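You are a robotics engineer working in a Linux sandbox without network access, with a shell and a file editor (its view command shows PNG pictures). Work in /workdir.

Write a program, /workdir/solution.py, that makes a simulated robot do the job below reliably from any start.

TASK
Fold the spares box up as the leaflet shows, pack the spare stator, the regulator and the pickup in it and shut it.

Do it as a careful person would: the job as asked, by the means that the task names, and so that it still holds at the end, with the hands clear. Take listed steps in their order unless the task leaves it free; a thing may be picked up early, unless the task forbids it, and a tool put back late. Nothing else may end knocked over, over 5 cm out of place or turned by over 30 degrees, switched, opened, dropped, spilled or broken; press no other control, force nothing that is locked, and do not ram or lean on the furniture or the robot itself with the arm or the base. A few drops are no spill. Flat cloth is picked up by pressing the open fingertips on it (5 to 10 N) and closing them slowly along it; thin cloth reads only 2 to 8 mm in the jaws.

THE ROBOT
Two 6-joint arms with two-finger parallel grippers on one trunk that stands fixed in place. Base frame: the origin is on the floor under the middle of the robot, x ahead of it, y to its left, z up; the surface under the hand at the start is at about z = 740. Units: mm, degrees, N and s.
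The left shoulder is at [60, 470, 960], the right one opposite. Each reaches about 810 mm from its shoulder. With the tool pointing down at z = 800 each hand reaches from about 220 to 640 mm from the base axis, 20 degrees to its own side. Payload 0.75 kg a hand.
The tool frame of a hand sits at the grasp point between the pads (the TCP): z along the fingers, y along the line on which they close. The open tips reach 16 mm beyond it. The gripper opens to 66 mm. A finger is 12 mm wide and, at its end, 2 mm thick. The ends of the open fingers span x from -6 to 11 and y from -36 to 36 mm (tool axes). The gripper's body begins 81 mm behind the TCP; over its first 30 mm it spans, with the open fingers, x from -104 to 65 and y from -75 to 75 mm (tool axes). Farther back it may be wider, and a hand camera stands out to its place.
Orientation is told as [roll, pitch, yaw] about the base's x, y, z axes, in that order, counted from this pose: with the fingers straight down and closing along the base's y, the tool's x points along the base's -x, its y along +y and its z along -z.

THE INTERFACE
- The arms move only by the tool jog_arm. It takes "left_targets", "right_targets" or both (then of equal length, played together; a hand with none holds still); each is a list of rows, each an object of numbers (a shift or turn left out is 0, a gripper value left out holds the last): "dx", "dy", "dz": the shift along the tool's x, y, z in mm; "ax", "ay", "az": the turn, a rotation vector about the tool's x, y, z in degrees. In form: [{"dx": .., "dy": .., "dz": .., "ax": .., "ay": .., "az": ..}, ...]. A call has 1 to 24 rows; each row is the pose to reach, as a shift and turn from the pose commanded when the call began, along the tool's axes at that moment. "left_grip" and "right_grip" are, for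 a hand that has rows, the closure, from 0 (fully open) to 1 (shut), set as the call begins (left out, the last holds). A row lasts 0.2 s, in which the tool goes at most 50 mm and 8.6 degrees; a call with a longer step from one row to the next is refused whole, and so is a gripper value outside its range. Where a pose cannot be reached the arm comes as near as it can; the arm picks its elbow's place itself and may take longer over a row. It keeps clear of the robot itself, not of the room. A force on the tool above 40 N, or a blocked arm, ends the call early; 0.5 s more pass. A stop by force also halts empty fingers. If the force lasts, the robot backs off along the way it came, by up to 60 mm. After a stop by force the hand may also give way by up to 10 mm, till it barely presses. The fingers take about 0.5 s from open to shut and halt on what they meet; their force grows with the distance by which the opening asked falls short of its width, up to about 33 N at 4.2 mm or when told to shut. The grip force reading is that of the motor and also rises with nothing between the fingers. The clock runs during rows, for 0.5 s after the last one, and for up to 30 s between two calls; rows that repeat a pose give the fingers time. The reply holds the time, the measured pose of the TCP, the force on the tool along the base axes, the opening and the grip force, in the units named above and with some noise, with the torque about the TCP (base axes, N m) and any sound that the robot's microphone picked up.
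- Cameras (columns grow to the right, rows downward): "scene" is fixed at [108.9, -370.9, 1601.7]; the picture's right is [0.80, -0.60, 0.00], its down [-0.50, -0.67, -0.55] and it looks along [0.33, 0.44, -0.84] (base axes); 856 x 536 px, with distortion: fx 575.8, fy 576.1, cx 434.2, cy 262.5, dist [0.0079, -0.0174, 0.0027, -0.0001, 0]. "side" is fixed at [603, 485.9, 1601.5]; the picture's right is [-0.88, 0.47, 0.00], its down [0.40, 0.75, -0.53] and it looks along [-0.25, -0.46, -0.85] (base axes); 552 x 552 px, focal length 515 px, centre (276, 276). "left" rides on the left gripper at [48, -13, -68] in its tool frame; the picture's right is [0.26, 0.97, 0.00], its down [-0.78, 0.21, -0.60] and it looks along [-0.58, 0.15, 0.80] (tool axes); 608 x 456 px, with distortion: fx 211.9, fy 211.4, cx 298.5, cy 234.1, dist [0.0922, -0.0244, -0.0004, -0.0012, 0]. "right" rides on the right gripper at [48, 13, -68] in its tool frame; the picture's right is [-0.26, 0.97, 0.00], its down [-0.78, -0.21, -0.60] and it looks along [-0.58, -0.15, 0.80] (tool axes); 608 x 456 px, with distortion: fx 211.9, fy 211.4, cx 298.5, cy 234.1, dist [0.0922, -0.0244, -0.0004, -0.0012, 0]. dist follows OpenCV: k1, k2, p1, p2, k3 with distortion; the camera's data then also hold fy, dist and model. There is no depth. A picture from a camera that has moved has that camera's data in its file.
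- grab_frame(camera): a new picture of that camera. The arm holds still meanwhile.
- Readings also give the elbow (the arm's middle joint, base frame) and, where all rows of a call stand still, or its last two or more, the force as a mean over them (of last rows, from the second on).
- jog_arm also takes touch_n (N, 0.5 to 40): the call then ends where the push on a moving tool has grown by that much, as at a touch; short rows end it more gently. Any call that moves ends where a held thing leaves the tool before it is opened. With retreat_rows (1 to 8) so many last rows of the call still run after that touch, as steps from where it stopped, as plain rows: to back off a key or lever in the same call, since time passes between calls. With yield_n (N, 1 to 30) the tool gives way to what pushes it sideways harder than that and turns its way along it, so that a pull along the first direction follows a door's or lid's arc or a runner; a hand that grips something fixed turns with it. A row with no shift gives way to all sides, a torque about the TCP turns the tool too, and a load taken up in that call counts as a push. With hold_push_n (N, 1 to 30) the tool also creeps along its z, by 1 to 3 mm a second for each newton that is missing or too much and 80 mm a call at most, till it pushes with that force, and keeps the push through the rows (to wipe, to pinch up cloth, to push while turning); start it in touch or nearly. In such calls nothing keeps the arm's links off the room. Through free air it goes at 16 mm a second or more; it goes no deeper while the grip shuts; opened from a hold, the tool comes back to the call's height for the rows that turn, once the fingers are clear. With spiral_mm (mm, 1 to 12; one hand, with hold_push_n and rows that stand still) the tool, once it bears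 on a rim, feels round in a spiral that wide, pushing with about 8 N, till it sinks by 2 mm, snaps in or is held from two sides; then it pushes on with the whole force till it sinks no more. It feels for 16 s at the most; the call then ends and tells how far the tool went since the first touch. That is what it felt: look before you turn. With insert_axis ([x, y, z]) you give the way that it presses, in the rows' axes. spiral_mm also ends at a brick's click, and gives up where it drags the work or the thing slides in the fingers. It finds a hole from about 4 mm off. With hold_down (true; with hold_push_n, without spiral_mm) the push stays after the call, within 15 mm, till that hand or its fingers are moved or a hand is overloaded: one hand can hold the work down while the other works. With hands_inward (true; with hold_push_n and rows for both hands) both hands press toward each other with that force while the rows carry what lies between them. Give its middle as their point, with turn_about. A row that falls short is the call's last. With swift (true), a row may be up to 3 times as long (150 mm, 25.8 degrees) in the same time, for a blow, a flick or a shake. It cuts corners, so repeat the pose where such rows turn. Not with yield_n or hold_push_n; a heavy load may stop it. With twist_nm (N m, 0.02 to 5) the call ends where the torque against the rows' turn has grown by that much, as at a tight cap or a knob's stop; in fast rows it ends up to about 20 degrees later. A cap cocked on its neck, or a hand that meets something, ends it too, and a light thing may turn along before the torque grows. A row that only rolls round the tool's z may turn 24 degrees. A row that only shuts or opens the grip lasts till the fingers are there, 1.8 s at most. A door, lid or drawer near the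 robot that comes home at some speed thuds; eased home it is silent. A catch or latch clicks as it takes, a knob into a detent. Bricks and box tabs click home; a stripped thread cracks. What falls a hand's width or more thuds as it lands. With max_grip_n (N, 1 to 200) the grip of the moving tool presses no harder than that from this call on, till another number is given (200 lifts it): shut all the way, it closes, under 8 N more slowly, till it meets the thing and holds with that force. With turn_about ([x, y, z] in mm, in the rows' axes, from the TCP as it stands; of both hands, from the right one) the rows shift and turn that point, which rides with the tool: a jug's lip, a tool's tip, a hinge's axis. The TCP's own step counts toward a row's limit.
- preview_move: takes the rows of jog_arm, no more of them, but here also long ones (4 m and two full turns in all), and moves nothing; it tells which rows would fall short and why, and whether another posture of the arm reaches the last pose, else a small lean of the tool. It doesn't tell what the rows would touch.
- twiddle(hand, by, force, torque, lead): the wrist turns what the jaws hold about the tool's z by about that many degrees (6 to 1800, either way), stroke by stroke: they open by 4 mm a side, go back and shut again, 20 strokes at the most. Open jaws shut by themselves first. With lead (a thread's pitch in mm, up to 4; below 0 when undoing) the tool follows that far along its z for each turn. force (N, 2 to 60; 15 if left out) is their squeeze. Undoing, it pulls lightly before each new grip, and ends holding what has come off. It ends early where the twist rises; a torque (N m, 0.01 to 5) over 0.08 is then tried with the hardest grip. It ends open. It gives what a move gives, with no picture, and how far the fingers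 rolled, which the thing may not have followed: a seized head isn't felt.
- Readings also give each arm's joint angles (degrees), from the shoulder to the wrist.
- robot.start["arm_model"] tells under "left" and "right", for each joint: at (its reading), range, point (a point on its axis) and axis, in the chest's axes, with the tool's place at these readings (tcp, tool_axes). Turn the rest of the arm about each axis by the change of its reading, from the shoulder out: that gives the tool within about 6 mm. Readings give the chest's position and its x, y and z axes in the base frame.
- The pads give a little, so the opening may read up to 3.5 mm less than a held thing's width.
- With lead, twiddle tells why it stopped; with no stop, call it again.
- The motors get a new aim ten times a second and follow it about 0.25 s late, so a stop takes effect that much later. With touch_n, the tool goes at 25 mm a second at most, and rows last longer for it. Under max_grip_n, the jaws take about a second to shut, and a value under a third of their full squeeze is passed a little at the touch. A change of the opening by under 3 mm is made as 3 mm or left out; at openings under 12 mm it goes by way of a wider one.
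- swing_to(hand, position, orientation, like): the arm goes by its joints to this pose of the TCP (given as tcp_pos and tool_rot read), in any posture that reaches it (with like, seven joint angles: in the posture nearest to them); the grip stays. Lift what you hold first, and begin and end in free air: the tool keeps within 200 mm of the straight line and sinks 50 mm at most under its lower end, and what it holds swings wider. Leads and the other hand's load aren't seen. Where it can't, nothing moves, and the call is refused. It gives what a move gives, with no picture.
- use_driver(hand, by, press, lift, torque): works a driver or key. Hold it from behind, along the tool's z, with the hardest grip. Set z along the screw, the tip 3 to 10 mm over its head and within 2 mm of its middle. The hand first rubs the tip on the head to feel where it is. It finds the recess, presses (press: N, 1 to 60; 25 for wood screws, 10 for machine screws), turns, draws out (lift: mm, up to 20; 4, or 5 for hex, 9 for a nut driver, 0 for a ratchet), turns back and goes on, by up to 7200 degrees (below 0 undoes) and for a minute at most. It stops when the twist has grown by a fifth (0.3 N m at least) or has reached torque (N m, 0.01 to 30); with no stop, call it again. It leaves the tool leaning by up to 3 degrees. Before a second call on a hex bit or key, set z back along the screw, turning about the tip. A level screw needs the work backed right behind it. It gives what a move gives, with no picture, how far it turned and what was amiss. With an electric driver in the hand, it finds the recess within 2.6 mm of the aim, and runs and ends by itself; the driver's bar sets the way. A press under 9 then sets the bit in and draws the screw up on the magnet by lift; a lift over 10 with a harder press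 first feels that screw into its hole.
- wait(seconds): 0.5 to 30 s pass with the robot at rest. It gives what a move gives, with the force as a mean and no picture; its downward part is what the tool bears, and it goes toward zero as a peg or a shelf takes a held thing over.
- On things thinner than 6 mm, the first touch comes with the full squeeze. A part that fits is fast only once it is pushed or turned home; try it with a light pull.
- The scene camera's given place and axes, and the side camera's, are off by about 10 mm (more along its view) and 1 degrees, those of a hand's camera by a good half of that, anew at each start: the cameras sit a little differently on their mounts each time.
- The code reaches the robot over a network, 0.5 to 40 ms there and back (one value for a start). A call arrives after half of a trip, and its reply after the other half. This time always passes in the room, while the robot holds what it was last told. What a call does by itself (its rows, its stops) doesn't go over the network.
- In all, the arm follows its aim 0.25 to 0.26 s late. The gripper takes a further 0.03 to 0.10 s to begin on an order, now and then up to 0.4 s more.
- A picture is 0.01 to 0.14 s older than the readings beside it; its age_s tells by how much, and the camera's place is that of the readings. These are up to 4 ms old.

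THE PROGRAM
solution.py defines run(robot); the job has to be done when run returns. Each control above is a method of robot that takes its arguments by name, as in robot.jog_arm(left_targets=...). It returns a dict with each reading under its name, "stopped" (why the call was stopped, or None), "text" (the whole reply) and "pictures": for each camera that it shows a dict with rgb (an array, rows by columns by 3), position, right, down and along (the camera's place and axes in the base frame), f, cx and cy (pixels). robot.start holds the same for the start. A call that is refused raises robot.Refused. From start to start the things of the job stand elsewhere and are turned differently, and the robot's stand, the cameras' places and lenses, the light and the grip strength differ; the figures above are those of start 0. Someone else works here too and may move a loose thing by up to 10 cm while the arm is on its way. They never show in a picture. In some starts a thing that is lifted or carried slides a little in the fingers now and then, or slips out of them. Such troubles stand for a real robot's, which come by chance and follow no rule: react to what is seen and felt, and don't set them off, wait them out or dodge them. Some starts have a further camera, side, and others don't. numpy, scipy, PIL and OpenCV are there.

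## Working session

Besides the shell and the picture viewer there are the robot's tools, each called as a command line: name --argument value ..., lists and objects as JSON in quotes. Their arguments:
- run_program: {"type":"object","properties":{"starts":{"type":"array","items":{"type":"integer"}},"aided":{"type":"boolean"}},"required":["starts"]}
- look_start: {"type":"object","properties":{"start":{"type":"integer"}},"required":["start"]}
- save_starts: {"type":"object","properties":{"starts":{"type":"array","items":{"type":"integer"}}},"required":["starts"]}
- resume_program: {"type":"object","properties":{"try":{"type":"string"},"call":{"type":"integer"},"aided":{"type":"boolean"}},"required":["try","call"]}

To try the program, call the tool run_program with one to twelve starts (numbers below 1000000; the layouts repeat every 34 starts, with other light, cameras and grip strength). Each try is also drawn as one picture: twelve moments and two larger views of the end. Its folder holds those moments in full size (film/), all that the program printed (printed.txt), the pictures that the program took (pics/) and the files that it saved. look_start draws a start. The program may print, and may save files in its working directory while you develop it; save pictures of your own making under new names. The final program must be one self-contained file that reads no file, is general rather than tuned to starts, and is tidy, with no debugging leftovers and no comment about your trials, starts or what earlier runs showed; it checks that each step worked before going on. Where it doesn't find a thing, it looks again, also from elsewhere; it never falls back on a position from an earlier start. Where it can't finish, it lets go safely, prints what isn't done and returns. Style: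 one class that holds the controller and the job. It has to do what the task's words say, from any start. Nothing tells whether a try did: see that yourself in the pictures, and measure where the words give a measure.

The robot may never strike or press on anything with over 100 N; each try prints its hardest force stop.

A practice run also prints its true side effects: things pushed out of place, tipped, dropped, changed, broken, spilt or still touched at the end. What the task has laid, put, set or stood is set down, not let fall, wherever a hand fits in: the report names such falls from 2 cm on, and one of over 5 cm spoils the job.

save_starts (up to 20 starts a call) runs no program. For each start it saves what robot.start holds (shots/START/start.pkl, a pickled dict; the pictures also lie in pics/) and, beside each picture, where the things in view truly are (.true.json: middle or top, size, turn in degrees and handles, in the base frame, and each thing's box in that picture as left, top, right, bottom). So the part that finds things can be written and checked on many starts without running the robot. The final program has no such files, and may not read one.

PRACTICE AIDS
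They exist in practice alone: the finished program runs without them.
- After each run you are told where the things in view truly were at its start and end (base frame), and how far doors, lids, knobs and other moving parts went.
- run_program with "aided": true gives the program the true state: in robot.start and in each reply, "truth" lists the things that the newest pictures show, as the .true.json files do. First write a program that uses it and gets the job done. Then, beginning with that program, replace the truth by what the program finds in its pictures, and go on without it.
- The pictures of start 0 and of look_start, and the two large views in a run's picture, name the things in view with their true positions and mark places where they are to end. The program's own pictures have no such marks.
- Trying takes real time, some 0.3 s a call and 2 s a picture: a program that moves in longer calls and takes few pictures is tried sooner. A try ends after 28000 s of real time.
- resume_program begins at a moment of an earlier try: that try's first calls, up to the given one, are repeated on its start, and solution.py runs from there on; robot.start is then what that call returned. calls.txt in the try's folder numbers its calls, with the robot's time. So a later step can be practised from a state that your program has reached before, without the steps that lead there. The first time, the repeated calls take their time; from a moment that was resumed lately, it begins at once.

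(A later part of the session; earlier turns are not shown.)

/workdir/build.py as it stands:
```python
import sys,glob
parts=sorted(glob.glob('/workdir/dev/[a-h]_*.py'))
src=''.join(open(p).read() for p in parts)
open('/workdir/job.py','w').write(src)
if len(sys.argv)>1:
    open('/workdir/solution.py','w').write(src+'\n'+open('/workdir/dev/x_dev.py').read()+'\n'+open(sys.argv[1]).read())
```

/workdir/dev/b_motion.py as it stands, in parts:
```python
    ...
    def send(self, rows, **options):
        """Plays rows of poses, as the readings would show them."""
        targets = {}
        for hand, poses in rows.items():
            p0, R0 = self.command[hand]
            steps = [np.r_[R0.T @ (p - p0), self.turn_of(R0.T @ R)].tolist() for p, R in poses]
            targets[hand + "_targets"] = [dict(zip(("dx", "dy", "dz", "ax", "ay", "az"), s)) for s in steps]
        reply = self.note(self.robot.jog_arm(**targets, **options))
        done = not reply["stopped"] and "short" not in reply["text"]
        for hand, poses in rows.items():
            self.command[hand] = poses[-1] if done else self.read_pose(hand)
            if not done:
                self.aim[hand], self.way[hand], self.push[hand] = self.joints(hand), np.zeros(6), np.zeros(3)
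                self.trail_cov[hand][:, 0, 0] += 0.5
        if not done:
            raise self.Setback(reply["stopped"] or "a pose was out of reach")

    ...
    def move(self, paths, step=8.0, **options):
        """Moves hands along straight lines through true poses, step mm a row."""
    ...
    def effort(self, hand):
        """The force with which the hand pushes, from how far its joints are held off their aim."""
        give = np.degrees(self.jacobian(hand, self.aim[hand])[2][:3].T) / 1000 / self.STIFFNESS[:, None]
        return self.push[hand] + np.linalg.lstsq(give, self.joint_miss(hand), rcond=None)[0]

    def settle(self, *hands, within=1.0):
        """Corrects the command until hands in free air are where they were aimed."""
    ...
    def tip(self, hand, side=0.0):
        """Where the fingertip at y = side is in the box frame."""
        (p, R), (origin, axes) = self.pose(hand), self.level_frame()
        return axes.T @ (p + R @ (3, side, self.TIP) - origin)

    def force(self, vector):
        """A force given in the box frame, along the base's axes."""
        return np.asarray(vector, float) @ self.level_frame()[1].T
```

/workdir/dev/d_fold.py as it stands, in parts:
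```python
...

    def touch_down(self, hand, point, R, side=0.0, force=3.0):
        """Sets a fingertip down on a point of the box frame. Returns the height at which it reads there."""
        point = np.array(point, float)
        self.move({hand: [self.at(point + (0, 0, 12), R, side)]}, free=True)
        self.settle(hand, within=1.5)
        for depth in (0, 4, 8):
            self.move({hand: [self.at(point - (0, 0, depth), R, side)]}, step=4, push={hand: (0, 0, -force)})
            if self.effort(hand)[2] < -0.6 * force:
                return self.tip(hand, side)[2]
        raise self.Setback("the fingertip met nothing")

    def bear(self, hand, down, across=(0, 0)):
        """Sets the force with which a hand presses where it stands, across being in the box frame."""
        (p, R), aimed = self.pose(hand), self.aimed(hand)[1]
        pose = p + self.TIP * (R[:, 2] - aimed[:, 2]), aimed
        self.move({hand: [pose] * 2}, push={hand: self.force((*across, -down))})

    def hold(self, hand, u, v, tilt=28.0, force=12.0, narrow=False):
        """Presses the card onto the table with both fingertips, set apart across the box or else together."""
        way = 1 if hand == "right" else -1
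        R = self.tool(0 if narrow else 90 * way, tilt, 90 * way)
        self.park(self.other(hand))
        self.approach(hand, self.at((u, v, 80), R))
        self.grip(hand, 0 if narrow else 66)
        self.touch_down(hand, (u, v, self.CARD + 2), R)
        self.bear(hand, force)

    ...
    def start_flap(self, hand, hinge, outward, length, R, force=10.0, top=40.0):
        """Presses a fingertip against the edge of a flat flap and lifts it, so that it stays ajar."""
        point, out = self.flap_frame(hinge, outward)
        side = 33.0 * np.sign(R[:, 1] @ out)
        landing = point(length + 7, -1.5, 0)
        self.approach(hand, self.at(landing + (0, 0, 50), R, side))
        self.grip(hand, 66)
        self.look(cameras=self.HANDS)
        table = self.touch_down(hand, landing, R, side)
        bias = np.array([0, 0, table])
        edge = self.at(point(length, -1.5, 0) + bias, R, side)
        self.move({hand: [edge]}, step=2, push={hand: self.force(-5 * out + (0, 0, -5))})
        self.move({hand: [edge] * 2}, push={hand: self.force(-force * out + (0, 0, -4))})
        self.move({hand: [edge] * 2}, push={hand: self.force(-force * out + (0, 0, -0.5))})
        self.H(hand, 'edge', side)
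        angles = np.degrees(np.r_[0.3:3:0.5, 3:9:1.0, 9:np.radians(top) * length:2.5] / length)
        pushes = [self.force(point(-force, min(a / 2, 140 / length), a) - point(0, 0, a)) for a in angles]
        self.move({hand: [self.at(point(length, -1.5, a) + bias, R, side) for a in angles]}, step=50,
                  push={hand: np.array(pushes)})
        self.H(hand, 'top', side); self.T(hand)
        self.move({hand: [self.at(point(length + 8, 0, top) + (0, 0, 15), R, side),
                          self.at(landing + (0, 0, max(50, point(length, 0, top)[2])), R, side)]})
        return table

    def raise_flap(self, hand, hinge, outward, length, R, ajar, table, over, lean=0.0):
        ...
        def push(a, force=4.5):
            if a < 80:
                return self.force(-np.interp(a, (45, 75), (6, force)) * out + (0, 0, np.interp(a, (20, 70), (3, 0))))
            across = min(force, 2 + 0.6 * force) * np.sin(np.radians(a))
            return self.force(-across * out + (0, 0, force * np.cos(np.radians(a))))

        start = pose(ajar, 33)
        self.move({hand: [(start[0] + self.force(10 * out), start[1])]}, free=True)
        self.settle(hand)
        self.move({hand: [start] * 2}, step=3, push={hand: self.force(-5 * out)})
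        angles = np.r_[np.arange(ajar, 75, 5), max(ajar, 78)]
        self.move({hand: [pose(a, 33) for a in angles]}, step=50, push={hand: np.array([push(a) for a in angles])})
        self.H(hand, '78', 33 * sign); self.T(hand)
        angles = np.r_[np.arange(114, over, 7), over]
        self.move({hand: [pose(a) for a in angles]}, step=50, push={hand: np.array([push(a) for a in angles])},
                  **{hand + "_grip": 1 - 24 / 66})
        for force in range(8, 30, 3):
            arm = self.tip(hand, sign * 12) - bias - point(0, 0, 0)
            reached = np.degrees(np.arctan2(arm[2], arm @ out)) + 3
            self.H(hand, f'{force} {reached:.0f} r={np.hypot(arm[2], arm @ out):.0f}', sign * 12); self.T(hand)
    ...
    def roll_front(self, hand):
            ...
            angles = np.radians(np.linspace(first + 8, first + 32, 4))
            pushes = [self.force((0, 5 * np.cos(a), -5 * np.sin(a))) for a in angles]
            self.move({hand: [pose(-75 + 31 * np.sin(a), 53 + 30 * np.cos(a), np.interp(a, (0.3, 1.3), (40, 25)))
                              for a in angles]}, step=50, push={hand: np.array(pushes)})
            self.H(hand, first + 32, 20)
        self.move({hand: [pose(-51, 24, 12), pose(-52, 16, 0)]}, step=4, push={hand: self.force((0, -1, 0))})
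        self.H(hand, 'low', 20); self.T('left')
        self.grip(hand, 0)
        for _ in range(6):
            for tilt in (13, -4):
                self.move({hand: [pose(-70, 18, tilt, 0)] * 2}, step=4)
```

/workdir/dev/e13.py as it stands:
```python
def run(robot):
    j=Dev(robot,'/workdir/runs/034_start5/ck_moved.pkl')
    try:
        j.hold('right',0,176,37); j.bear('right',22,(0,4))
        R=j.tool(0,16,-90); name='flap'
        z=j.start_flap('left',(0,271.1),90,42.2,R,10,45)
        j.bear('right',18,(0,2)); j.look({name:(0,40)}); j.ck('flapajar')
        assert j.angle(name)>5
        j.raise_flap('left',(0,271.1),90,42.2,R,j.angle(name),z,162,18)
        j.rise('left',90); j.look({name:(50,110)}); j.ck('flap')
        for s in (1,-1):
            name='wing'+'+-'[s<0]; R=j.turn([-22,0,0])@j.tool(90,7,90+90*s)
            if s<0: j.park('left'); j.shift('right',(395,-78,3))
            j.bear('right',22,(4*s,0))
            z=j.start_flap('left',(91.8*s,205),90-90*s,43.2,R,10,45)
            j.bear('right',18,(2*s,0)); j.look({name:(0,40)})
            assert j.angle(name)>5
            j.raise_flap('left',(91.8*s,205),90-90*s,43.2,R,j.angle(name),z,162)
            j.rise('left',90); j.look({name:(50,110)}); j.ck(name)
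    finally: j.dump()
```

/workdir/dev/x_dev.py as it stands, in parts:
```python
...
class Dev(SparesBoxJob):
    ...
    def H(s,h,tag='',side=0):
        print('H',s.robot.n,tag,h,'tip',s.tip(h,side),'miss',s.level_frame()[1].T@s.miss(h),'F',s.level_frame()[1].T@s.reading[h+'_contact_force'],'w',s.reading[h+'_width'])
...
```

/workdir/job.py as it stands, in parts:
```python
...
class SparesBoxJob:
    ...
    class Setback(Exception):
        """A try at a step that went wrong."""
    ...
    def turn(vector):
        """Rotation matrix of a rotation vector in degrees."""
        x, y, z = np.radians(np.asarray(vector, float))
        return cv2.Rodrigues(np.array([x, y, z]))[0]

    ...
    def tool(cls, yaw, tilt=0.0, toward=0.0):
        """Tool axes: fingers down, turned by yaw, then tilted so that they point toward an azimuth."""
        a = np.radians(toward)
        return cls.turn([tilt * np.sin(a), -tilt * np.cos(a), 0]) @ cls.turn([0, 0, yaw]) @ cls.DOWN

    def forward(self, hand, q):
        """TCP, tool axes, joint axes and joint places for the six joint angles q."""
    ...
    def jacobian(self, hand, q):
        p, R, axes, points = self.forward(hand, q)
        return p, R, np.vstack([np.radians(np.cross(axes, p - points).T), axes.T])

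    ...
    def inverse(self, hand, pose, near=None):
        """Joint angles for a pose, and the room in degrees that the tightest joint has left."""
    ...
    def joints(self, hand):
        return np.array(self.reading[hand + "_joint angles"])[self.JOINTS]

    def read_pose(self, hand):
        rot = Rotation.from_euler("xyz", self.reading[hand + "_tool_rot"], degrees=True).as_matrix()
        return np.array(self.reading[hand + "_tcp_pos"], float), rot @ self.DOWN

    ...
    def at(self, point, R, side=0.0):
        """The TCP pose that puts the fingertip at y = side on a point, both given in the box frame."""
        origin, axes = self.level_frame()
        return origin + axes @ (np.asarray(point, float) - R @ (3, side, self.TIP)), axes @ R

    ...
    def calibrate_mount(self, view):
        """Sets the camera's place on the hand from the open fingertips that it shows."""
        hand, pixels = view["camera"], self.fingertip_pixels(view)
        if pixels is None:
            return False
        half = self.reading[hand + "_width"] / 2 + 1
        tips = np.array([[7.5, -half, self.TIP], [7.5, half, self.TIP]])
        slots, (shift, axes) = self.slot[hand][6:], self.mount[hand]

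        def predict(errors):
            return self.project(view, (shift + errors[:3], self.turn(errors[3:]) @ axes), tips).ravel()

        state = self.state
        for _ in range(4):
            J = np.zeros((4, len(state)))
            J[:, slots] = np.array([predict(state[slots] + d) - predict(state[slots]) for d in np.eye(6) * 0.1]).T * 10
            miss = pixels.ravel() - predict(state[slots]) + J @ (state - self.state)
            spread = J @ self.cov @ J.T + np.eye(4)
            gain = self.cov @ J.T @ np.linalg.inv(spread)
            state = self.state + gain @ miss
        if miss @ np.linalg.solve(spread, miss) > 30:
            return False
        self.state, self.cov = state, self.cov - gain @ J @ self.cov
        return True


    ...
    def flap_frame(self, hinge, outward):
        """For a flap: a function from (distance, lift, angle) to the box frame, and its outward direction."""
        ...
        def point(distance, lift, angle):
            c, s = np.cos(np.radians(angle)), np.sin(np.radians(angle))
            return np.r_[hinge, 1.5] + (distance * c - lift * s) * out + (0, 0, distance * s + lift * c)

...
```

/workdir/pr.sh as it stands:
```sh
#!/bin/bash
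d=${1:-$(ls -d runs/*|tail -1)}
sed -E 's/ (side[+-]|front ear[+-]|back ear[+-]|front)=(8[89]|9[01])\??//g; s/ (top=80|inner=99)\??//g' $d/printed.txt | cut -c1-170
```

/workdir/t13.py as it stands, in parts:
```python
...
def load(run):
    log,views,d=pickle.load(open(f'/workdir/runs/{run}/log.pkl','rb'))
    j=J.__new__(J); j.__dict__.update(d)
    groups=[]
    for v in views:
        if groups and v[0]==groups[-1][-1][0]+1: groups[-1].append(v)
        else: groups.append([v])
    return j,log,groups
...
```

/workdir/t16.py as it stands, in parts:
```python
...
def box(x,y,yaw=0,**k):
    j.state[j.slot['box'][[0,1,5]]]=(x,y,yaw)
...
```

```bash
cd /workdir && python3 - <<'E'
import pickle,numpy as np
np.set_printoptions(precision=1,suppress=True,linewidth=220)
for run,a,b in (('035_start5',428,448),('034_start5',441,448)):
  log,views,d=pickle.load(open(f'runs/{run}/log.pkl','rb'))
  for n,name,kw,r,cmd in log:
    if a<=n<=b and name=='jog_arm':
        h='left' if 'left_targets' in kw else 'right'
        print(n,h,len(kw[h+'_targets']),np.array(r[h+'_tcp_pos']),np.array(r[h+'_tool_rot']),'FL',np.array(r['left_contact_force']),'FR',np.array(r['right_contact_force']),np.array(r[h+'_joint angles']))
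E
```

```text
428 right 1 [323.4  95.9 835.1] [ -2.6 -37.2  95. ] FL [ 1.9 -1.6  0.4] FR [-0.7 -0.5  1.5] [ 59.3  44.3   0.   73.4  34.1  34.3 -58.7]
429 right 8 [324.8  98.2 776.2] [ -3.  -37.2  95.3] FL [ 2.6 -2.  -0.1] FR [-1.6 -3.4  1.3] [ 59.3  51.1   0.   72.8  40.1  29.  -65.9]
430 right 1 [326.1  98.  775.6] [ -3.6 -37.5  95.7] FL [ 1.5 -0.6  0. ] FR [-0.4 -0.9  1. ] [ 59.2  51.1   0.   73.1  40.8  28.4 -67. ]
431 right 1 [326.9  96.4 774.4] [ -3.  -37.5  95.2] FL [ 1.9 -1.  -0.6] FR [-0.1  0.1  0.3] [ 59.   51.1   0.   73.2  41.1  28.7 -67.1]
432 right 1 [325.4  94.8 772.2] [ -2.9 -37.1  95.2] FL [ 2.2 -1.7 -1. ] FR [0.7 0.9 0.4] [ 59.1  51.2   0.   73.4  40.8  28.7 -66.9]
433 right 1 [327.1  96.4 777.9] [ -3.7 -37.5  95.8] FL [ 2.  -1.8 -1.4] FR [ 1.   1.1 -3.7] [ 59.1  50.6   0.   73.5  40.6  28.5 -67. ]
434 right 1 [325.9  95.7 775.2] [ -3.2 -37.3  95.4] FL [ 2.3 -2.4 -0.6] FR [-0.2 -3.2  0.2] [ 59.1  50.9   0.   73.4  40.7  28.6 -66.9]
435 right 1 [325.1  95.3 772.6] [ -3.1 -37.   95.3] FL [ 2.  -1.2  0.7] FR [-1.8 -3.3  1.4] [ 59.2  51.1   0.   73.4  40.4  28.6 -66.6]
436 right 3 [325.1  97.5 763.6] [ -2.6 -37.3  94.8] FL [ 1.7 -0.8 -1.3] FR [-3.8 -6.1  8.2] [ 59.2  52.5   0.   72.6  41.9  28.2 -67.5]
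437 right 2 [325.1  98.5 763.8] [ -3.4 -36.6  95.8] FL [ 1.3 -1.5 -0.9] FR [-1.4 -1.9 13.3] [ 59.4  52.7   0.   71.9  39.6  28.5 -66.1]
438 right 2 [324.9  99.  763.6] [ -3.3 -36.5  95.8] FL [ 1.  -1.3 -0.5] FR [-1.4 -6.6 28.7] [ 59.5  52.8   0.   71.7  39.3  28.8 -65.7]
439 left 14 [330.1 218.8 846.5] [-16.    2.5   1.3] FL [1.6 0.2 1.6] FR [-0.5 -7.2 30. ] [ 35.3  11.7   0.  121.   21.8  41.7  21.2]
440 left 2 [329.  219.8 816.8] [-16.2   2.1   1.4] FL [1.  0.4 1.6] FR [-0.8 -7.4 29.8] [ 35.3  15.5   0.  123.   24.7  35.9  17.5]
441 left 1 [328.9 219.7 815.6] [-16.2   2.1   1.5] FL [-0.2  0.9  1.4] FR [-0.8 -7.7 30.3] [ 35.3  15.7   0.  123.   24.8  35.7  17.4]
444 left 5 [330.  221.7 778.3] [-16.5   2.3   1.3] FL [-0.2 -0.3  0.6] FR [-1.2 -6.6 29.8] [ 34.7  21.7   0.  123.8  30.4  30.   10.4]
445 left 3 [329.6 225.2 766.3] [-15.9   2.6   1.7] FL [-2.8  3.7 14.9] FR [-0.1 -5.7 29.5] [ 34.4  23.6   0.  123.9  31.   28.6   9.6]
446 left 4 [331.1 225.  766.4] [-15.8   3.7   3.1] FL [-6.5 19.9 22.4] FR [-0.6 -7.  30.6] [ 34.1  23.9   0.  123.2  31.   29.7  11. ]
447 left 2 [329.9 215.5 766.6] [-16.4   3.5   3.3] FL [-0.8 -0.2  3.2] FR [-0.7 -3.1  4.5] [ 35.3  24.2   0.  122.7  31.9  29.2  11.7]
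442 left 5 [328.1 218.2 773.2] [-6.5  2.5  1.8] FL [ 0.8 -0.5  1.3] FR [ 4.8  5.  17.6] [ 39.6  24.    0.  118.7  11.3  35.4  32.4]
443 left 3 [325.9 220.3 761. ] [-6.1  3.   2.2] FL [-2.4  2.5 10.5] FR [ 4.   5.2 16.5] [ 39.6  25.8   0.  118.9  11.7  34.1  32.3]
444 left 4 [327.5 219.4 761.1] [-6.   3.5  4.4] FL [-3.7 16.5 15.7] FR [ 4.  5. 18.] [ 39.5  26.1   0.  118.3  12.1  34.6  34.1]
445 left 2 [326.3 210.8 761.8] [-7.   3.7  4.7] FL [-1.3 13.8  8.2] FR [ 3.7  1.4 18.9] [ 40.2  26.3   0.  117.7  13.5  34.4  34. ]
446 left 2 [326.  209.4 761.8] [-7.2  3.8  4.7] FL [-1.3 15.   1.5] FR [ 2.1 -1.3 21.3] [ 40.2  26.4   0.  117.6  14.   34.4  33.7]
447 left 22 [326.5 201.3 786.9] [-7.4  3.7  4.5] FL [ 0.9 14.1 -4.6] FR [ 0.7 -3.9 22.5] [ 41.1  23.2   0.  116.2  12.7  38.6  36. ]
```

```bash
cd /workdir && cat > t17.py <<'E'
from t16 import *
def K(h,pose,out):
    q,m=j.inverse(h,pose); J=np.degrees(j.jacobian(h,q)[2][:3])
    p,R,axes,pts=j.forward(h,q); tip=p+16*R[:,2]
    Jt=np.cross(axes,tip-pts).T
    C=Jt@np.diag(1/(np.degrees(j.STIFFNESS)*1000))@Jt.T
    Kk=np.linalg.inv(C); t=np.cross((0,0,1),out); B=np.array([-out,t,(0,0,-1)])
    np.set_printoptions(precision=2); print('per mm inward (in,along,down)',B@Kk@B[0],' per mm down',B@Kk@B[2])
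for name,b,h,hinge,o,L,R in (('side+',(335,35),'left',(96.5,25),0,51,j.turn([-22,0,0])@j.tool(90,7,180)),('side-',(395,35),'left',(-96.5,25),180,51,j.turn([-22,0,0])@j.tool(90,7,0)),
   ('front',(340,25),'right',(0,-76),-90,106,j.tool(0,7,90)),('flap',(340,-78),'left',(0,271),90,42,j.tool(0,7,-90)),('flap16',(340,-78),'left',(0,271),90,42,j.tool(0,16,-90)),
   ('wing+',(340,-78),'left',(92,205),0,43,j.turn([-22,0,0])@j.tool(90,7,180)),('wing-',(395,-78),'left',(-92,205),180,43,j.turn([-22,0,0])@j.tool(90,7,0))):
    box(*b); point,out=j.flap_frame(hinge,o); print(name,end=' '); K(h,j.at(point(L,-1.5,0),R,33*np.sign(R[:,1]@out)),out)
E
python3 t17.py
```

```text
side+ per mm inward (in,along,down) [ 0.59  0.48 -0.46]  per mm down [-0.46 -0.54  0.89]
side- per mm inward (in,along,down) [0.49 0.47 0.59]  per mm down [0.59 1.16 1.82]
front per mm inward (in,along,down) [0.65 0.34 0.61]  per mm down [0.61 0.48 1.43]
flap per mm inward (in,along,down) [ 0.59 -0.29  0.61]  per mm down [ 0.61 -0.6   1.87]
flap16 per mm inward (in,along,down) [ 0.73 -0.35  0.76]  per mm down [ 0.76 -0.68  2.01]
wing+ per mm inward (in,along,down) [ 0.61  0.4  -0.49]  per mm down [-0.49 -0.51  1.05]
wing- per mm inward (in,along,down) [0.6  0.55 0.78]  per mm down [0.78 1.3  2.32]
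```

```bash
cd /workdir && python3 - <<'E'
p='dev/d_fold.py'; s=open(p).read()
a=s.index("    def touch_down("); b=s.index("    def bear(")
s=s[:a]+'''    def touch_down(self, hand, point, R, side=0.0, within=1.5):
        """Sets a fingertip down on a point of the box frame. Returns the height at which it reads there."""
        corner = max(-(R @ (x, 2 * np.sign(side), 0))[2] for x in (-9, 8))
        point = np.array(point, float) + (0, 0, corner)
        self.move({hand: [self.at(point + (0, 0, 9), R, side)]}, free=True)
        self.settle(hand, within=within)
        for depth in (-1, 3, 7):
            self.move({hand: [self.at(point - (0, 0, depth), R, side)]}, step=4, push={hand: (0, 0, -3)})
            if self.effort(hand)[2] < -2:
                return self.tip(hand, side)[2]
        raise self.Setback("the fingertip met nothing")

'''+s[b:]
s=s.replace("self.touch_down(hand, (u, v, self.CARD + 2), R)","self.touch_down(hand, (u, v, self.CARD), R, within=5)")
s=s.replace('''        self.move({hand: [edge]}, step=2, push={hand: self.force(-5 * out + (0, 0, -5))})
        self.move({hand: [edge] * 2}, push={hand: self.force(-force * out + (0, 0, -4))})
''','''        self.H(hand, 'landed', side)
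        self.move({hand: [edge] * 2}, step=3, push={hand: self.force(-force * out + (0, 0, -3))})
        self.H(hand, 'slid', side)
''').replace("landing = point(length + 7, -1.5, 0)","landing = point(length + 5, -1.5, 0)")
s=s.replace('''        self.move({hand: [start] * 2}, step=3, push={hand: self.force(-5 * out)})
''','''        self.move({hand: [start] * 2}, step=3, push={hand: self.force(-5 * out)})
        self.H(hand, 'under', 33 * sign)
''')
open(p,'w').write(s)
p='dev/b_motion.py'; s=open(p).read()
s=s.replace('''        for hand, poses in rows.items():
            self.command[hand] = poses[-1] if done else self.read_pose(hand)
            if not done:
                self.aim[hand], self.way[hand], self.push[hand] = self.joints(hand), np.zeros(6), np.zeros(3)
                self.trail_cov[hand][:, 0, 0] += 0.5
        if not done:
            raise self.Setback(reply["stopped"] or "a pose was out of reach")
''','''        if done:
            self.command.update({hand: poses[-1] for hand, poses in rows.items()})
            return
        for hand in self.HANDS:
            self.command[hand], self.aim[hand] = self.read_pose(hand), self.joints(hand)
            self.way[hand], self.push[hand] = np.zeros(6), np.zeros(3)
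            self.trail_cov[hand][:, 0, 0] += 0.5
        raise self.Setback(reply["stopped"] or "a pose was out of reach")
''').replace("        for _ in range(6):\n            hands =","        for _ in range(4):\n            hands =")
open(p,'w').write(s)
E
sed -i "s/j.bear('right',22,/j.bear('right',20,/g" dev/e13.py; python3 build.py dev/e13.py
```

```text
(no output)
```

resume_program --try "034_start5" --call 423 --aided true

```text
start 5: the program crashed; ended at 578 s after 28 calls; force stops 0; side effects: kit box lid is still touched; picture: runs/036_start5/film.png
truly, at the start (base frame, mm): spares box middle [319.0, 71.0, 741.0], turned 8.0 degrees; spare stator middle [540.0, -284.0, 753.0], turned 108.0 degrees; spares box inside top [318.0, 73.0, 743.0], turned 8.0 degrees; regulator middle [420.0, -217.0, 751.0], turned -24.0 degrees; pickup middle [379.0, -342.0, 750.0], turned 74.0 degrees; spares box inner wall middle [340.0, -87.0, 741.0], turned to -0.0 degrees (shut 90.0, open 0.0); spares box front wall middle [332.0, -31.0, 741.0], turned to -0.0 degrees (shut 90.0, open 0.0); spares box wall top middle [336.0, -59.0, 741.0], turned to -0.0 degrees (shut 90.0, open 0.0); spares box left front ear middle [211.0, -47.0, 741.0], turned to -0.0 degrees (shut 90.0, open 0.0); spares box left side middle [198.0, 55.0, 741.0], turned to -0.0 degrees (shut 90.0, open 0.0); spares box back wall middle [305.0, 172.0, 741.0], turned to -0.0 degrees (shut 90.0, open 0.0); spares box right front ear middle [453.0, -15.0, 741.0], turned to -0.0 degrees (shut 90.0, open 0.0); spares box right side middle [440.0, 87.0, 741.0], turned to 0.0 degrees (shut 90.0, open 0.0); spares box left back ear middle [184.0, 156.0, 741.0], turned to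 0.0 degrees (shut 90.0, open 0.0); spares box right back ear middle [426.0, 188.0, 741.0], turned to 0.0 degrees (shut 90.0, open 0.0); spares box lid middle [292.0, 268.0, 741.0], turned to 0.0 degrees (shut 90.0, open 0.0)
truly, at the end (base frame, mm): spares box middle [335.0, -76.0, 742.0], turned 2.0 degrees; spare stator middle [540.0, -284.0, 753.0], turned 108.0 degrees; regulator middle [420.0, -217.0, 751.0], turned -24.0 degrees; pickup middle [379.0, -342.0, 750.0], turned 74.0 degrees; spares box lid middle [328.0, 123.0, 741.0], turned to 0.1 degrees (shut 90.0, open 0.0); spares box back wall middle [331.0, 26.0, 741.0], turned to -0.1 degrees (shut 90.0, open 0.0); spares box lid flap middle [324.0, 216.0, 743.0], turned to 4.7 degrees (shut 90.0, open 0.0); spares box left back ear middle [263.0, -5.0, 768.0], turned to 89.2 degrees (shut 90.0, open 0.0); spares box left lid wing middle [216.0, 123.0, 742.0], turned to 1.0 degrees (shut 90.0, open 0.0); spares box right back ear middle [400.0, 0.0, 767.0], turned to 88.8 degrees (shut 90.0, open 0.0); spares box right lid wing middle [439.0, 130.0, 742.0], turned to 0.4 degrees (shut 90.0, open 0.0); spares box left side middle [238.0, -79.0, 767.0], turned to 88.8 degrees (shut 90.0, open 0.0); spares box right side middle [431.0, -72.0, 767.0], turned to 89.9 degrees (shut 90.0, open 0.0); spares box inner wall middle [337.0, -146.0, 769.0], turned to 99.3 degrees (shut 90.0, open 0.0); spares box wall top middle [337.0, -149.0, 793.0], turned to 79.8 degrees (shut 90.0, open 0.0); spares box front wall middle [337.0, -153.0, 767.0], turned to 89.5 degrees (shut 90.0, open 0.0)
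truly, parts that move: spares box inner wall turns from 90 (shut) to 0 (open) degrees: -0 at the start, -0 to 99.3 on the way, 99.3 at the end; spares box front wall turns from 90 (shut) to 0 (open) degrees: -0 at the start, -0 to 89.5 on the way, 89.5 at the end; spares box wall top turns from 90 (shut) to 0 (open) degrees: -0 at the start, -0 to 79.8 on the way, 79.8 at the end; spares box left front ear turns from 90 (shut) to 0 (open) degrees: -0 at the start, -0 to 89.6 on the way, 89.6 at the end; spares box left side turns from 90 (shut) to 0 (open) degrees: -0 at the start, -0 to 88.8 on the way, 88.8 at the end; spares box back wall turns from 90 (shut) to 0 (open) degrees: -0 at the start, -0.1 to -0 on the way, -0.1 at the end; spares box right front ear turns from 90 (shut) to 0 (open) degrees: -0 at the start, -0 to 89.6 on the way, 89.6 at the end; spares box right side turns from 90 (shut) to 0 (open) degrees: 0 at the start, 0 to 89.9 on the way, 89.9 at the end
   ! 431 ['right'] {'card': 10}
   ! 432 ['right'] {'card': 10}
L 437 120 0.92 [337.  -76.6   1.4] [334.0, -76.0] 2.0 
H 441 landed left tip [ -1.1 321.    0.7] miss [ 1.  -2.6 -3. ] F [-3.6  8.2 23.1] w 65.9
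H 442 slid left tip [ -2.8 312.4   2.5] miss [ 1.9  0.8 -2.3] F [-0.2 15.5  0.5] w 66.1
H 443 edge left tip [ -2.9 312.3   2.6] miss [ 1.9  0.9 -2.4] F [-2.3 16.5 -1. ] w 66.1
H 444 top left tip [-12.1 285.5  30.4] miss [11.7 17.3 -1.6] F [ 0.6  0.3 -2.3] w 65.9
T 445  box [335.0, -76.0, 742.0] 2.0 0 side-=89 side+=90 front ear-=90? front ear+=90? back ear-=89 back ear+=89 front=90? top=80 inner=99 wing-=1 flap=5
   ! 447 ['right'] {'card': 10}
L 451 568 0.73 [336.9 -77.5   1.4] [335.0, -76.0] 2.0 flap=5/4.7
CK flapajar 451 577.4
Traceback (most recent call last):
  File "solution.py", line 994, in run
    assert j.angle(name)>5
           ^^^^^^^^^^^^^^^
AssertionError
```

```bash
cd /workdir && ./pr.sh | head -n -8
```

```text
   ! 431 ['right'] {'card': 10}
   ! 432 ['right'] {'card': 10}
L 437 120 0.92 [337.  -76.6   1.4] [334.0, -76.0] 2.0 
H 441 landed left tip [ -1.1 321.    0.7] miss [ 1.  -2.6 -3. ] F [-3.6  8.2 23.1] w 65.9
H 442 slid left tip [ -2.8 312.4   2.5] miss [ 1.9  0.8 -2.3] F [-0.2 15.5  0.5] w 66.1
H 443 edge left tip [ -2.9 312.3   2.6] miss [ 1.9  0.9 -2.4] F [-2.3 16.5 -1. ] w 66.1
H 444 top left tip [-12.1 285.5  30.4] miss [11.7 17.3 -1.6] F [ 0.6  0.3 -2.3] w 65.9
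T 445  box [335.0, -76.0, 742.0] 2.0 0 wing-=1 flap=5
   ! 447 ['right'] {'card': 10}
L 451 568 0.73 [336.9 -77.5   1.4] [335.0, -76.0] 2.0 flap=5/4.7
CK flapajar 451 577.4
Traceback (most recent call last):
```

```bash
cd /workdir && python3 - <<'E'
p='dev/d_fold.py'; s=open(p).read()
s=s.replace('''            if self.effort(hand)[2] < -2:
''','''            if self.effort(hand)[2] < -2:
                self.aim[hand] = self.joints(hand)
''')
s=s.replace('''        self.H(hand, 'slid', side)
''','''        self.H(hand, 'slid', side)
        if self.tip(hand, side)[2] > table + 0.6:
            pushes = [self.force(-a * out + (0, 0, -b)) for a, b in [(4, 8)] * 3 + [(force, 5)] * 2]
            self.move({hand: [edge] * 5}, push={hand: np.array(pushes)})
            self.H(hand, 'seated', side)
''')
open(p,'w').write(s)
E
sed -i "s/assert j.angle(name)>5/assert j.angle(name)>3.5/g" dev/e13.py; python3 build.py dev/e13.py
```

```text
(no output)
```

resume_program --try "034_start5" --call 423 --aided true

```text
start 5: the program crashed; ended at 672 s after 115 calls; force stops 0; side effects: kit box lid is still touched; picture: runs/037_start5/film.png
truly, at the start (base frame, mm): spares box middle [319.0, 71.0, 741.0], turned 8.0 degrees; spare stator middle [540.0, -284.0, 753.0], turned 108.0 degrees; spares box inside top [318.0, 73.0, 743.0], turned 8.0 degrees; regulator middle [420.0, -217.0, 751.0], turned -24.0 degrees; pickup middle [379.0, -342.0, 750.0], turned 74.0 degrees; spares box inner wall middle [340.0, -87.0, 741.0], turned to -0.0 degrees (shut 90.0, open 0.0); spares box front wall middle [332.0, -31.0, 741.0], turned to -0.0 degrees (shut 90.0, open 0.0); spares box wall top middle [336.0, -59.0, 741.0], turned to -0.0 degrees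 (shut 90.0, open 0.0); spares box left front ear middle [211.0, -47.0, 741.0], turned to -0.0 degrees (shut 90.0, open 0.0); spares box left side middle [198.0, 55.0, 741.0], turned to -0.0 degrees (shut 90.0, open 0.0); spares box back wall middle [305.0, 172.0, 741.0], turned to -0.0 degrees (shut 90.0, open 0.0); spares box right front ear middle [453.0, -15.0, 741.0], turned to -0.0 degrees (shut 90.0, open 0.0); spares box right side middle [440.0, 87.0, 741.0], turned to 0.0 degrees (shut 90.0, open 0.0); spares box left back ear middle [184.0, 156.0, 741.0], turned to 0.0 degrees (shut 90.0, open 0.0); spares box right back ear middle [426.0, 188.0, 741.0], turned to 0.0 degrees (shut 90.0, open 0.0); spares box lid middle [292.0, 268.0, 741.0], turned to 0.0 degrees (shut 90.0, open 0.0)
truly, at the end (base frame, mm): spares box middle [391.0, -84.0, 742.0], turned 3.0 degrees; spare stator middle [540.0, -284.0, 753.0], turned 108.0 degrees; regulator middle [420.0, -217.0, 751.0], turned -24.0 degrees; pickup middle [379.0, -342.0, 750.0], turned 74.0 degrees; spares box lid middle [381.0, 115.0, 741.0], turned to 0.1 degrees (shut 90.0, open 0.0); spares box back wall middle [386.0, 18.0, 741.0], turned to -0.1 degrees (shut 90.0, open 0.0); spares box left lid wing middle [270.0, 113.0, 742.0], turned to 0.4 degrees (shut 90.0, open 0.0); spares box right lid wing middle [474.0, 123.0, 761.0], turned to 85.9 degrees (shut 90.0, open 0.0); spares box lid flap middle [378.0, 187.0, 763.0], turned to 86.9 degrees (shut 90.0, open 0.0); spares box left back ear middle [319.0, -14.0, 768.0], turned to 89.0 degrees (shut 90.0, open 0.0); spares box right back ear middle [455.0, -7.0, 767.0], turned to 88.6 degrees (shut 90.0, open 0.0); spares box left side middle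 [294.0, -89.0, 767.0], turned to 88.7 degrees (shut 90.0, open 0.0); spares box right side middle [487.0, -79.0, 767.0], turned to 89.8 degrees (shut 90.0, open 0.0); spares box inner wall middle [394.0, -154.0, 769.0], turned to 99.2 degrees (shut 90.0, open 0.0); spares box wall top middle [394.0, -157.0, 793.0], turned to 79.9 degrees (shut 90.0, open 0.0); spares box front wall middle [395.0, -161.0, 767.0], turned to 89.5 degrees (shut 90.0, open 0.0)
truly, parts that move: spares box inner wall turns from 90 (shut) to 0 (open) degrees: -0 at the start, -0 to 99.3 on the way, 99.2 at the end; spares box front wall turns from 90 (shut) to 0 (open) degrees: -0 at the start, -0 to 89.5 on the way, 89.5 at the end; spares box wall top turns from 90 (shut) to 0 (open) degrees: -0 at the start, -0 to 79.9 on the way, 79.9 at the end; spares box left front ear turns from 90 (shut) to 0 (open) degrees: -0 at the start, -0 to 89.6 on the way, 89.6 at the end; spares box left side turns from 90 (shut) to 0 (open) degrees: -0 at the start, -0 to 88.8 on the way, 88.7 at the end; spares box back wall turns from 90 (shut) to 0 (open) degrees: -0 at the start, -0.1 to -0 on the way, -0.1 at the end; spares box right front ear turns from 90 (shut) to 0 (open) degrees: -0 at the start, -0 to 89.6 on the way, 89.6 at the end; spares box right side turns from 90 (shut) to 0 (open) degrees: 0 at the start, 0 to 89.9 on the way, 89.8 at the end
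.9
T 485  box [335.0, -76.0, 742.0] 2.0 0 side-=89 side+=90 front ear-=90? front ear+=90? back ear-=89 back ear+=89 front=90 top=80 inner=99 wing-=1 wing+=45 flap=87
   ! 487 ['right'] {'card': 10}
L 491 523 0.66 [337.9 -79.9   1.1] [335.0, -78.0] 2.0 wing+=16/17.8
H 497 under left tip [129.3 196.2   6.8] miss [ 2.7  4.1 -3.6] F [ 8.9 -2.7 -1.5] w 65.9
H 498 78 left tip [ 95.4 196.1  32.5] miss [ 4.6  2.5 -2.8] F [ 7.1 -1.6 -0.5] w 65.9
T 499  box [335.0, -78.0, 742.0] 2.0 0 side-=89 side+=90 front ear-=90? front ear+=90? back ear-=89 back ear+=89 front=90 top=80 inner=99 wing-=1 wing+=84 flap=87
H 500 8 168 r=37 left tip [ 56.3 203.9  13. ] miss [5.3 0.8 2.6] F [ 2.4 -1.6  3.3] w 24.3
T 501  box [336.0, -78.0, 742.0] 2.0 0 side-=89 side+=90 front ear-=90? front ear+=90? back ear-=89 back ear+=89 front=90 top=80 inner=99 wing-=1 wing+=167 flap=87
L 508 442 0.6 [338.4 -80.4   1.5] [336.0, -78.0] 2.0 wing+=87/86.1
CK wing+ 508 638.9
   ! 510 ['right'] {'card': 9}
   ! 511 ['right'] {'card': -1}
   ! 512 ['right'] {'card': 6}
   ! 513 ['right'] {'card': 5}
dragged [396.  -75.2   3.2]
L 517 456 0.68 [397.9 -78.5   3.3] [395.0, -76.0] 4.0 
   ! 518 ['right'] {'card': 6}
   ! 519 ['right'] {'card': 6}
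L 524 125 0.88 [396.  -81.7   3.4] [394.0, -79.0] 4.0 
   ! 525 ['left'] {'plat': 5}
   ! 526 ['left'] {'plat': 5}
   ! 527 ['left'] {'plat': 5}
   ! 528 ['left'] {'plat': 5}
H 528 landed left tip [-140.3  205.1    2.8] miss [-0.1  0.2  0.2] F [-4.7  8.5 15.8] w 65.9
   ! 529 ['left'] {'plat': 7}
H 529 slid left tip [-134.8  203.8    2.9] miss [-0.4  1.3 -0.1] F [-15.3   4.9  11.1] w 65.9
   ! 530 ['left'] {'plat': 10}
H 530 edge left tip [-134.4  203.6    2.9] miss [-0.9  1.6 -0.2] F [-13.9   3.9   6.6] w 65.9
   ! 531 ['left'] {'plat': 10}
H 531 top left tip [-98.7 212.6  33. ] miss [-26.1  -9.4  -1.7] F [-0.9  0.4 -2.1] w 65.8
T 532  box [392.0, -82.0, 742.0] 3.0 0 side-=89 side+=90 front ear-=90? front ear+=90? back ear-=89 back ear+=89 front=90 top=80 inner=99 wing+=86 flap=87
   ! 533 ['left'] {'plat': 9}
   ! 534 ['right'] {'card': 8}
L 538 548 0.72 [393.5 -86.7   2.1] [391.0, -84.0] 3.0 wing-=0/0.4
Traceback (most recent call last):
  File "solution.py", line 1008, in run
    assert j.angle(name)>3.5
           ^^^^^^^^^^^^^^^^^
AssertionError
```

```bash
cd /workdir && ./pr.sh | head -n -12
```

```text
L 437 117 0.89 [337.  -76.4   1.2] [335.0, -76.0] 2.0 
H 440 landed left tip [ -1.3 320.1   0.5] miss [-0.2  0.1 -0.2] F [-6.   6.2 21.7] w 65.9
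H 441 slid left tip [ -3.3 312.    0.9] miss [ 2.1  1.2 -0.8] F [-2.9 20.2 11. ] w 66.1
H 442 edge left tip [ -3.2 312.    0.9] miss [ 2.   1.2 -0.8] F [-2.3 19.3  8.3] w 66.1
H 443 top left tip [ -3.3 302.6  27.9] miss [1.9 0.2 1.2] F [ 0.6 13.5  2.7] w 65.9
T 444  box [335.0, -76.0, 742.0] 2.0 0 wing-=1 flap=40
L 450 531 0.71 [337.1 -77.8   1.1] [335.0, -76.0] 2.0 flap=15/15.0
CK flapajar 450 576.8
H 456 under left tip [ -2.6 309.8   1.3] miss [ 2.  -0.5  0.1] F [-3.2  9.3  2.8] w 65.9
H 457 78 left tip [ -2.2 271.8  29.2] miss [ 1.9  4.9 -2.2] F [-1.   4.5  4.2] w 65.9
T 458  box [335.0, -76.0, 742.0] 2.0 0 wing-=1 flap=90
H 459 8 158 r=32 left tip [ -1.9 242.5  15.3] miss [2.  1.  1.2] F [-1.2  0.4  6. ] w 23.7
T 460  box [335.0, -76.0, 742.0] 2.0 0 wing-=1 flap=157
H 461 11 167 r=31 left tip [ -2.4 241.4  10.3] miss [2.5 0.8 3.3] F [0.3 0.5 5.2] w 23.7
T 462  box [335.0, -76.0, 742.0] 2.0 0 wing-=1 flap=168
L 469 524 0.67 [337.2 -78.2   1.2] [335.0, -76.0] 2.0 flap=87/87.2
CK flap 469 596.2
L 475 169 0.87 [337.9 -78.5   1.3] [335.0, -76.0] 2.0 
H 481 landed left tip [138.6 207.9   2.2] miss [0.6 0.2 0.7] F [-5.   3.5  7.5] w 65.3
H 482 slid left tip [133.6 207.1   2.3] miss [ 1.2 -2.1 -0.3] F [16.6  0.  -1.3] w 65.9
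H 483 edge left tip [133.7 207.    3.3] miss [ 1.2 -1.9 -1.2] F [16.2  1.3 -2.5] w 66.1
H 484 top left tip [121.9 207.   32.7] miss [ 2.9 -2.2 -1.5] F [13.   0.6  2.9] w 65.9
T 485  box [335.0, -76.0, 742.0] 2.0 0 wing-=1 wing+=45 flap=87
   ! 487 ['right'] {'card': 10}
L 491 523 0.66 [337.9 -79.9   1.1] [335.0, -78.0] 2.0 wing+=16/17.8
H 497 under left tip [129.3 196.2   6.8] miss [ 2.7  4.1 -3.6] F [ 8.9 -2.7 -1.5] w 65.9
H 498 78 left tip [ 95.4 196.1  32.5] miss [ 4.6  2.5 -2.8] F [ 7.1 -1.6 -0.5] w 65.9
T 499  box [335.0, -78.0, 742.0] 2.0 0 wing-=1 wing+=84 flap=87
H 500 8 168 r=37 left tip [ 56.3 203.9  13. ] miss [5.3 0.8 2.6] F [ 2.4 -1.6  3.3] w 24.3
T 501  box [336.0, -78.0, 742.0] 2.0 0 wing-=1 wing+=167 flap=87
L 508 442 0.6 [338.4 -80.4   1.5] [336.0, -78.0] 2.0 wing+=87/86.1
CK wing+ 508 638.9
   ! 510 ['right'] {'card': 9}
   ! 511 ['right'] {'card': -1}
   ! 512 ['right'] {'card': 6}
   ! 513 ['right'] {'card': 5}
dragged [396.  -75.2   3.2]
L 517 456 0.68 [397.9 -78.5   3.3] [395.0, -76.0] 4.0 
   ! 518 ['right'] {'card': 6}
   ! 519 ['right'] {'card': 6}
L 524 125 0.88 [396.  -81.7   3.4] [394.0, -79.0] 4.0 
   ! 525 ['left'] {'plat': 5}
   ! 526 ['left'] {'plat': 5}
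   ! 527 ['left'] {'plat': 5}
   ! 528 ['left'] {'plat': 5}
H 528 landed left tip [-140.3  205.1    2.8] miss [-0.1  0.2  0.2] F [-4.7  8.5 15.8] w 65.9
   ! 529 ['left'] {'plat': 7}
H 529 slid left tip [-134.8  203.8    2.9] miss [-0.4  1.3 -0.1] F [-15.3   4.9  11.1] w 65.9
   ! 530 ['left'] {'plat': 10}
H 530 edge left tip [-134.4  203.6    2.9] miss [-0.9  1.6 -0.2] F [-13.9   3.9   6.6] w 65.9
   ! 531 ['left'] {'plat': 10}
H 531 top left tip [-98.7 212.6  33. ] miss [-26.1  -9.4  -1.7] F [-0.9  0.4 -2.1] w 65.8
T 532  box [392.0, -82.0, 742.0] 3.0 0 wing+=86 flap=87
```

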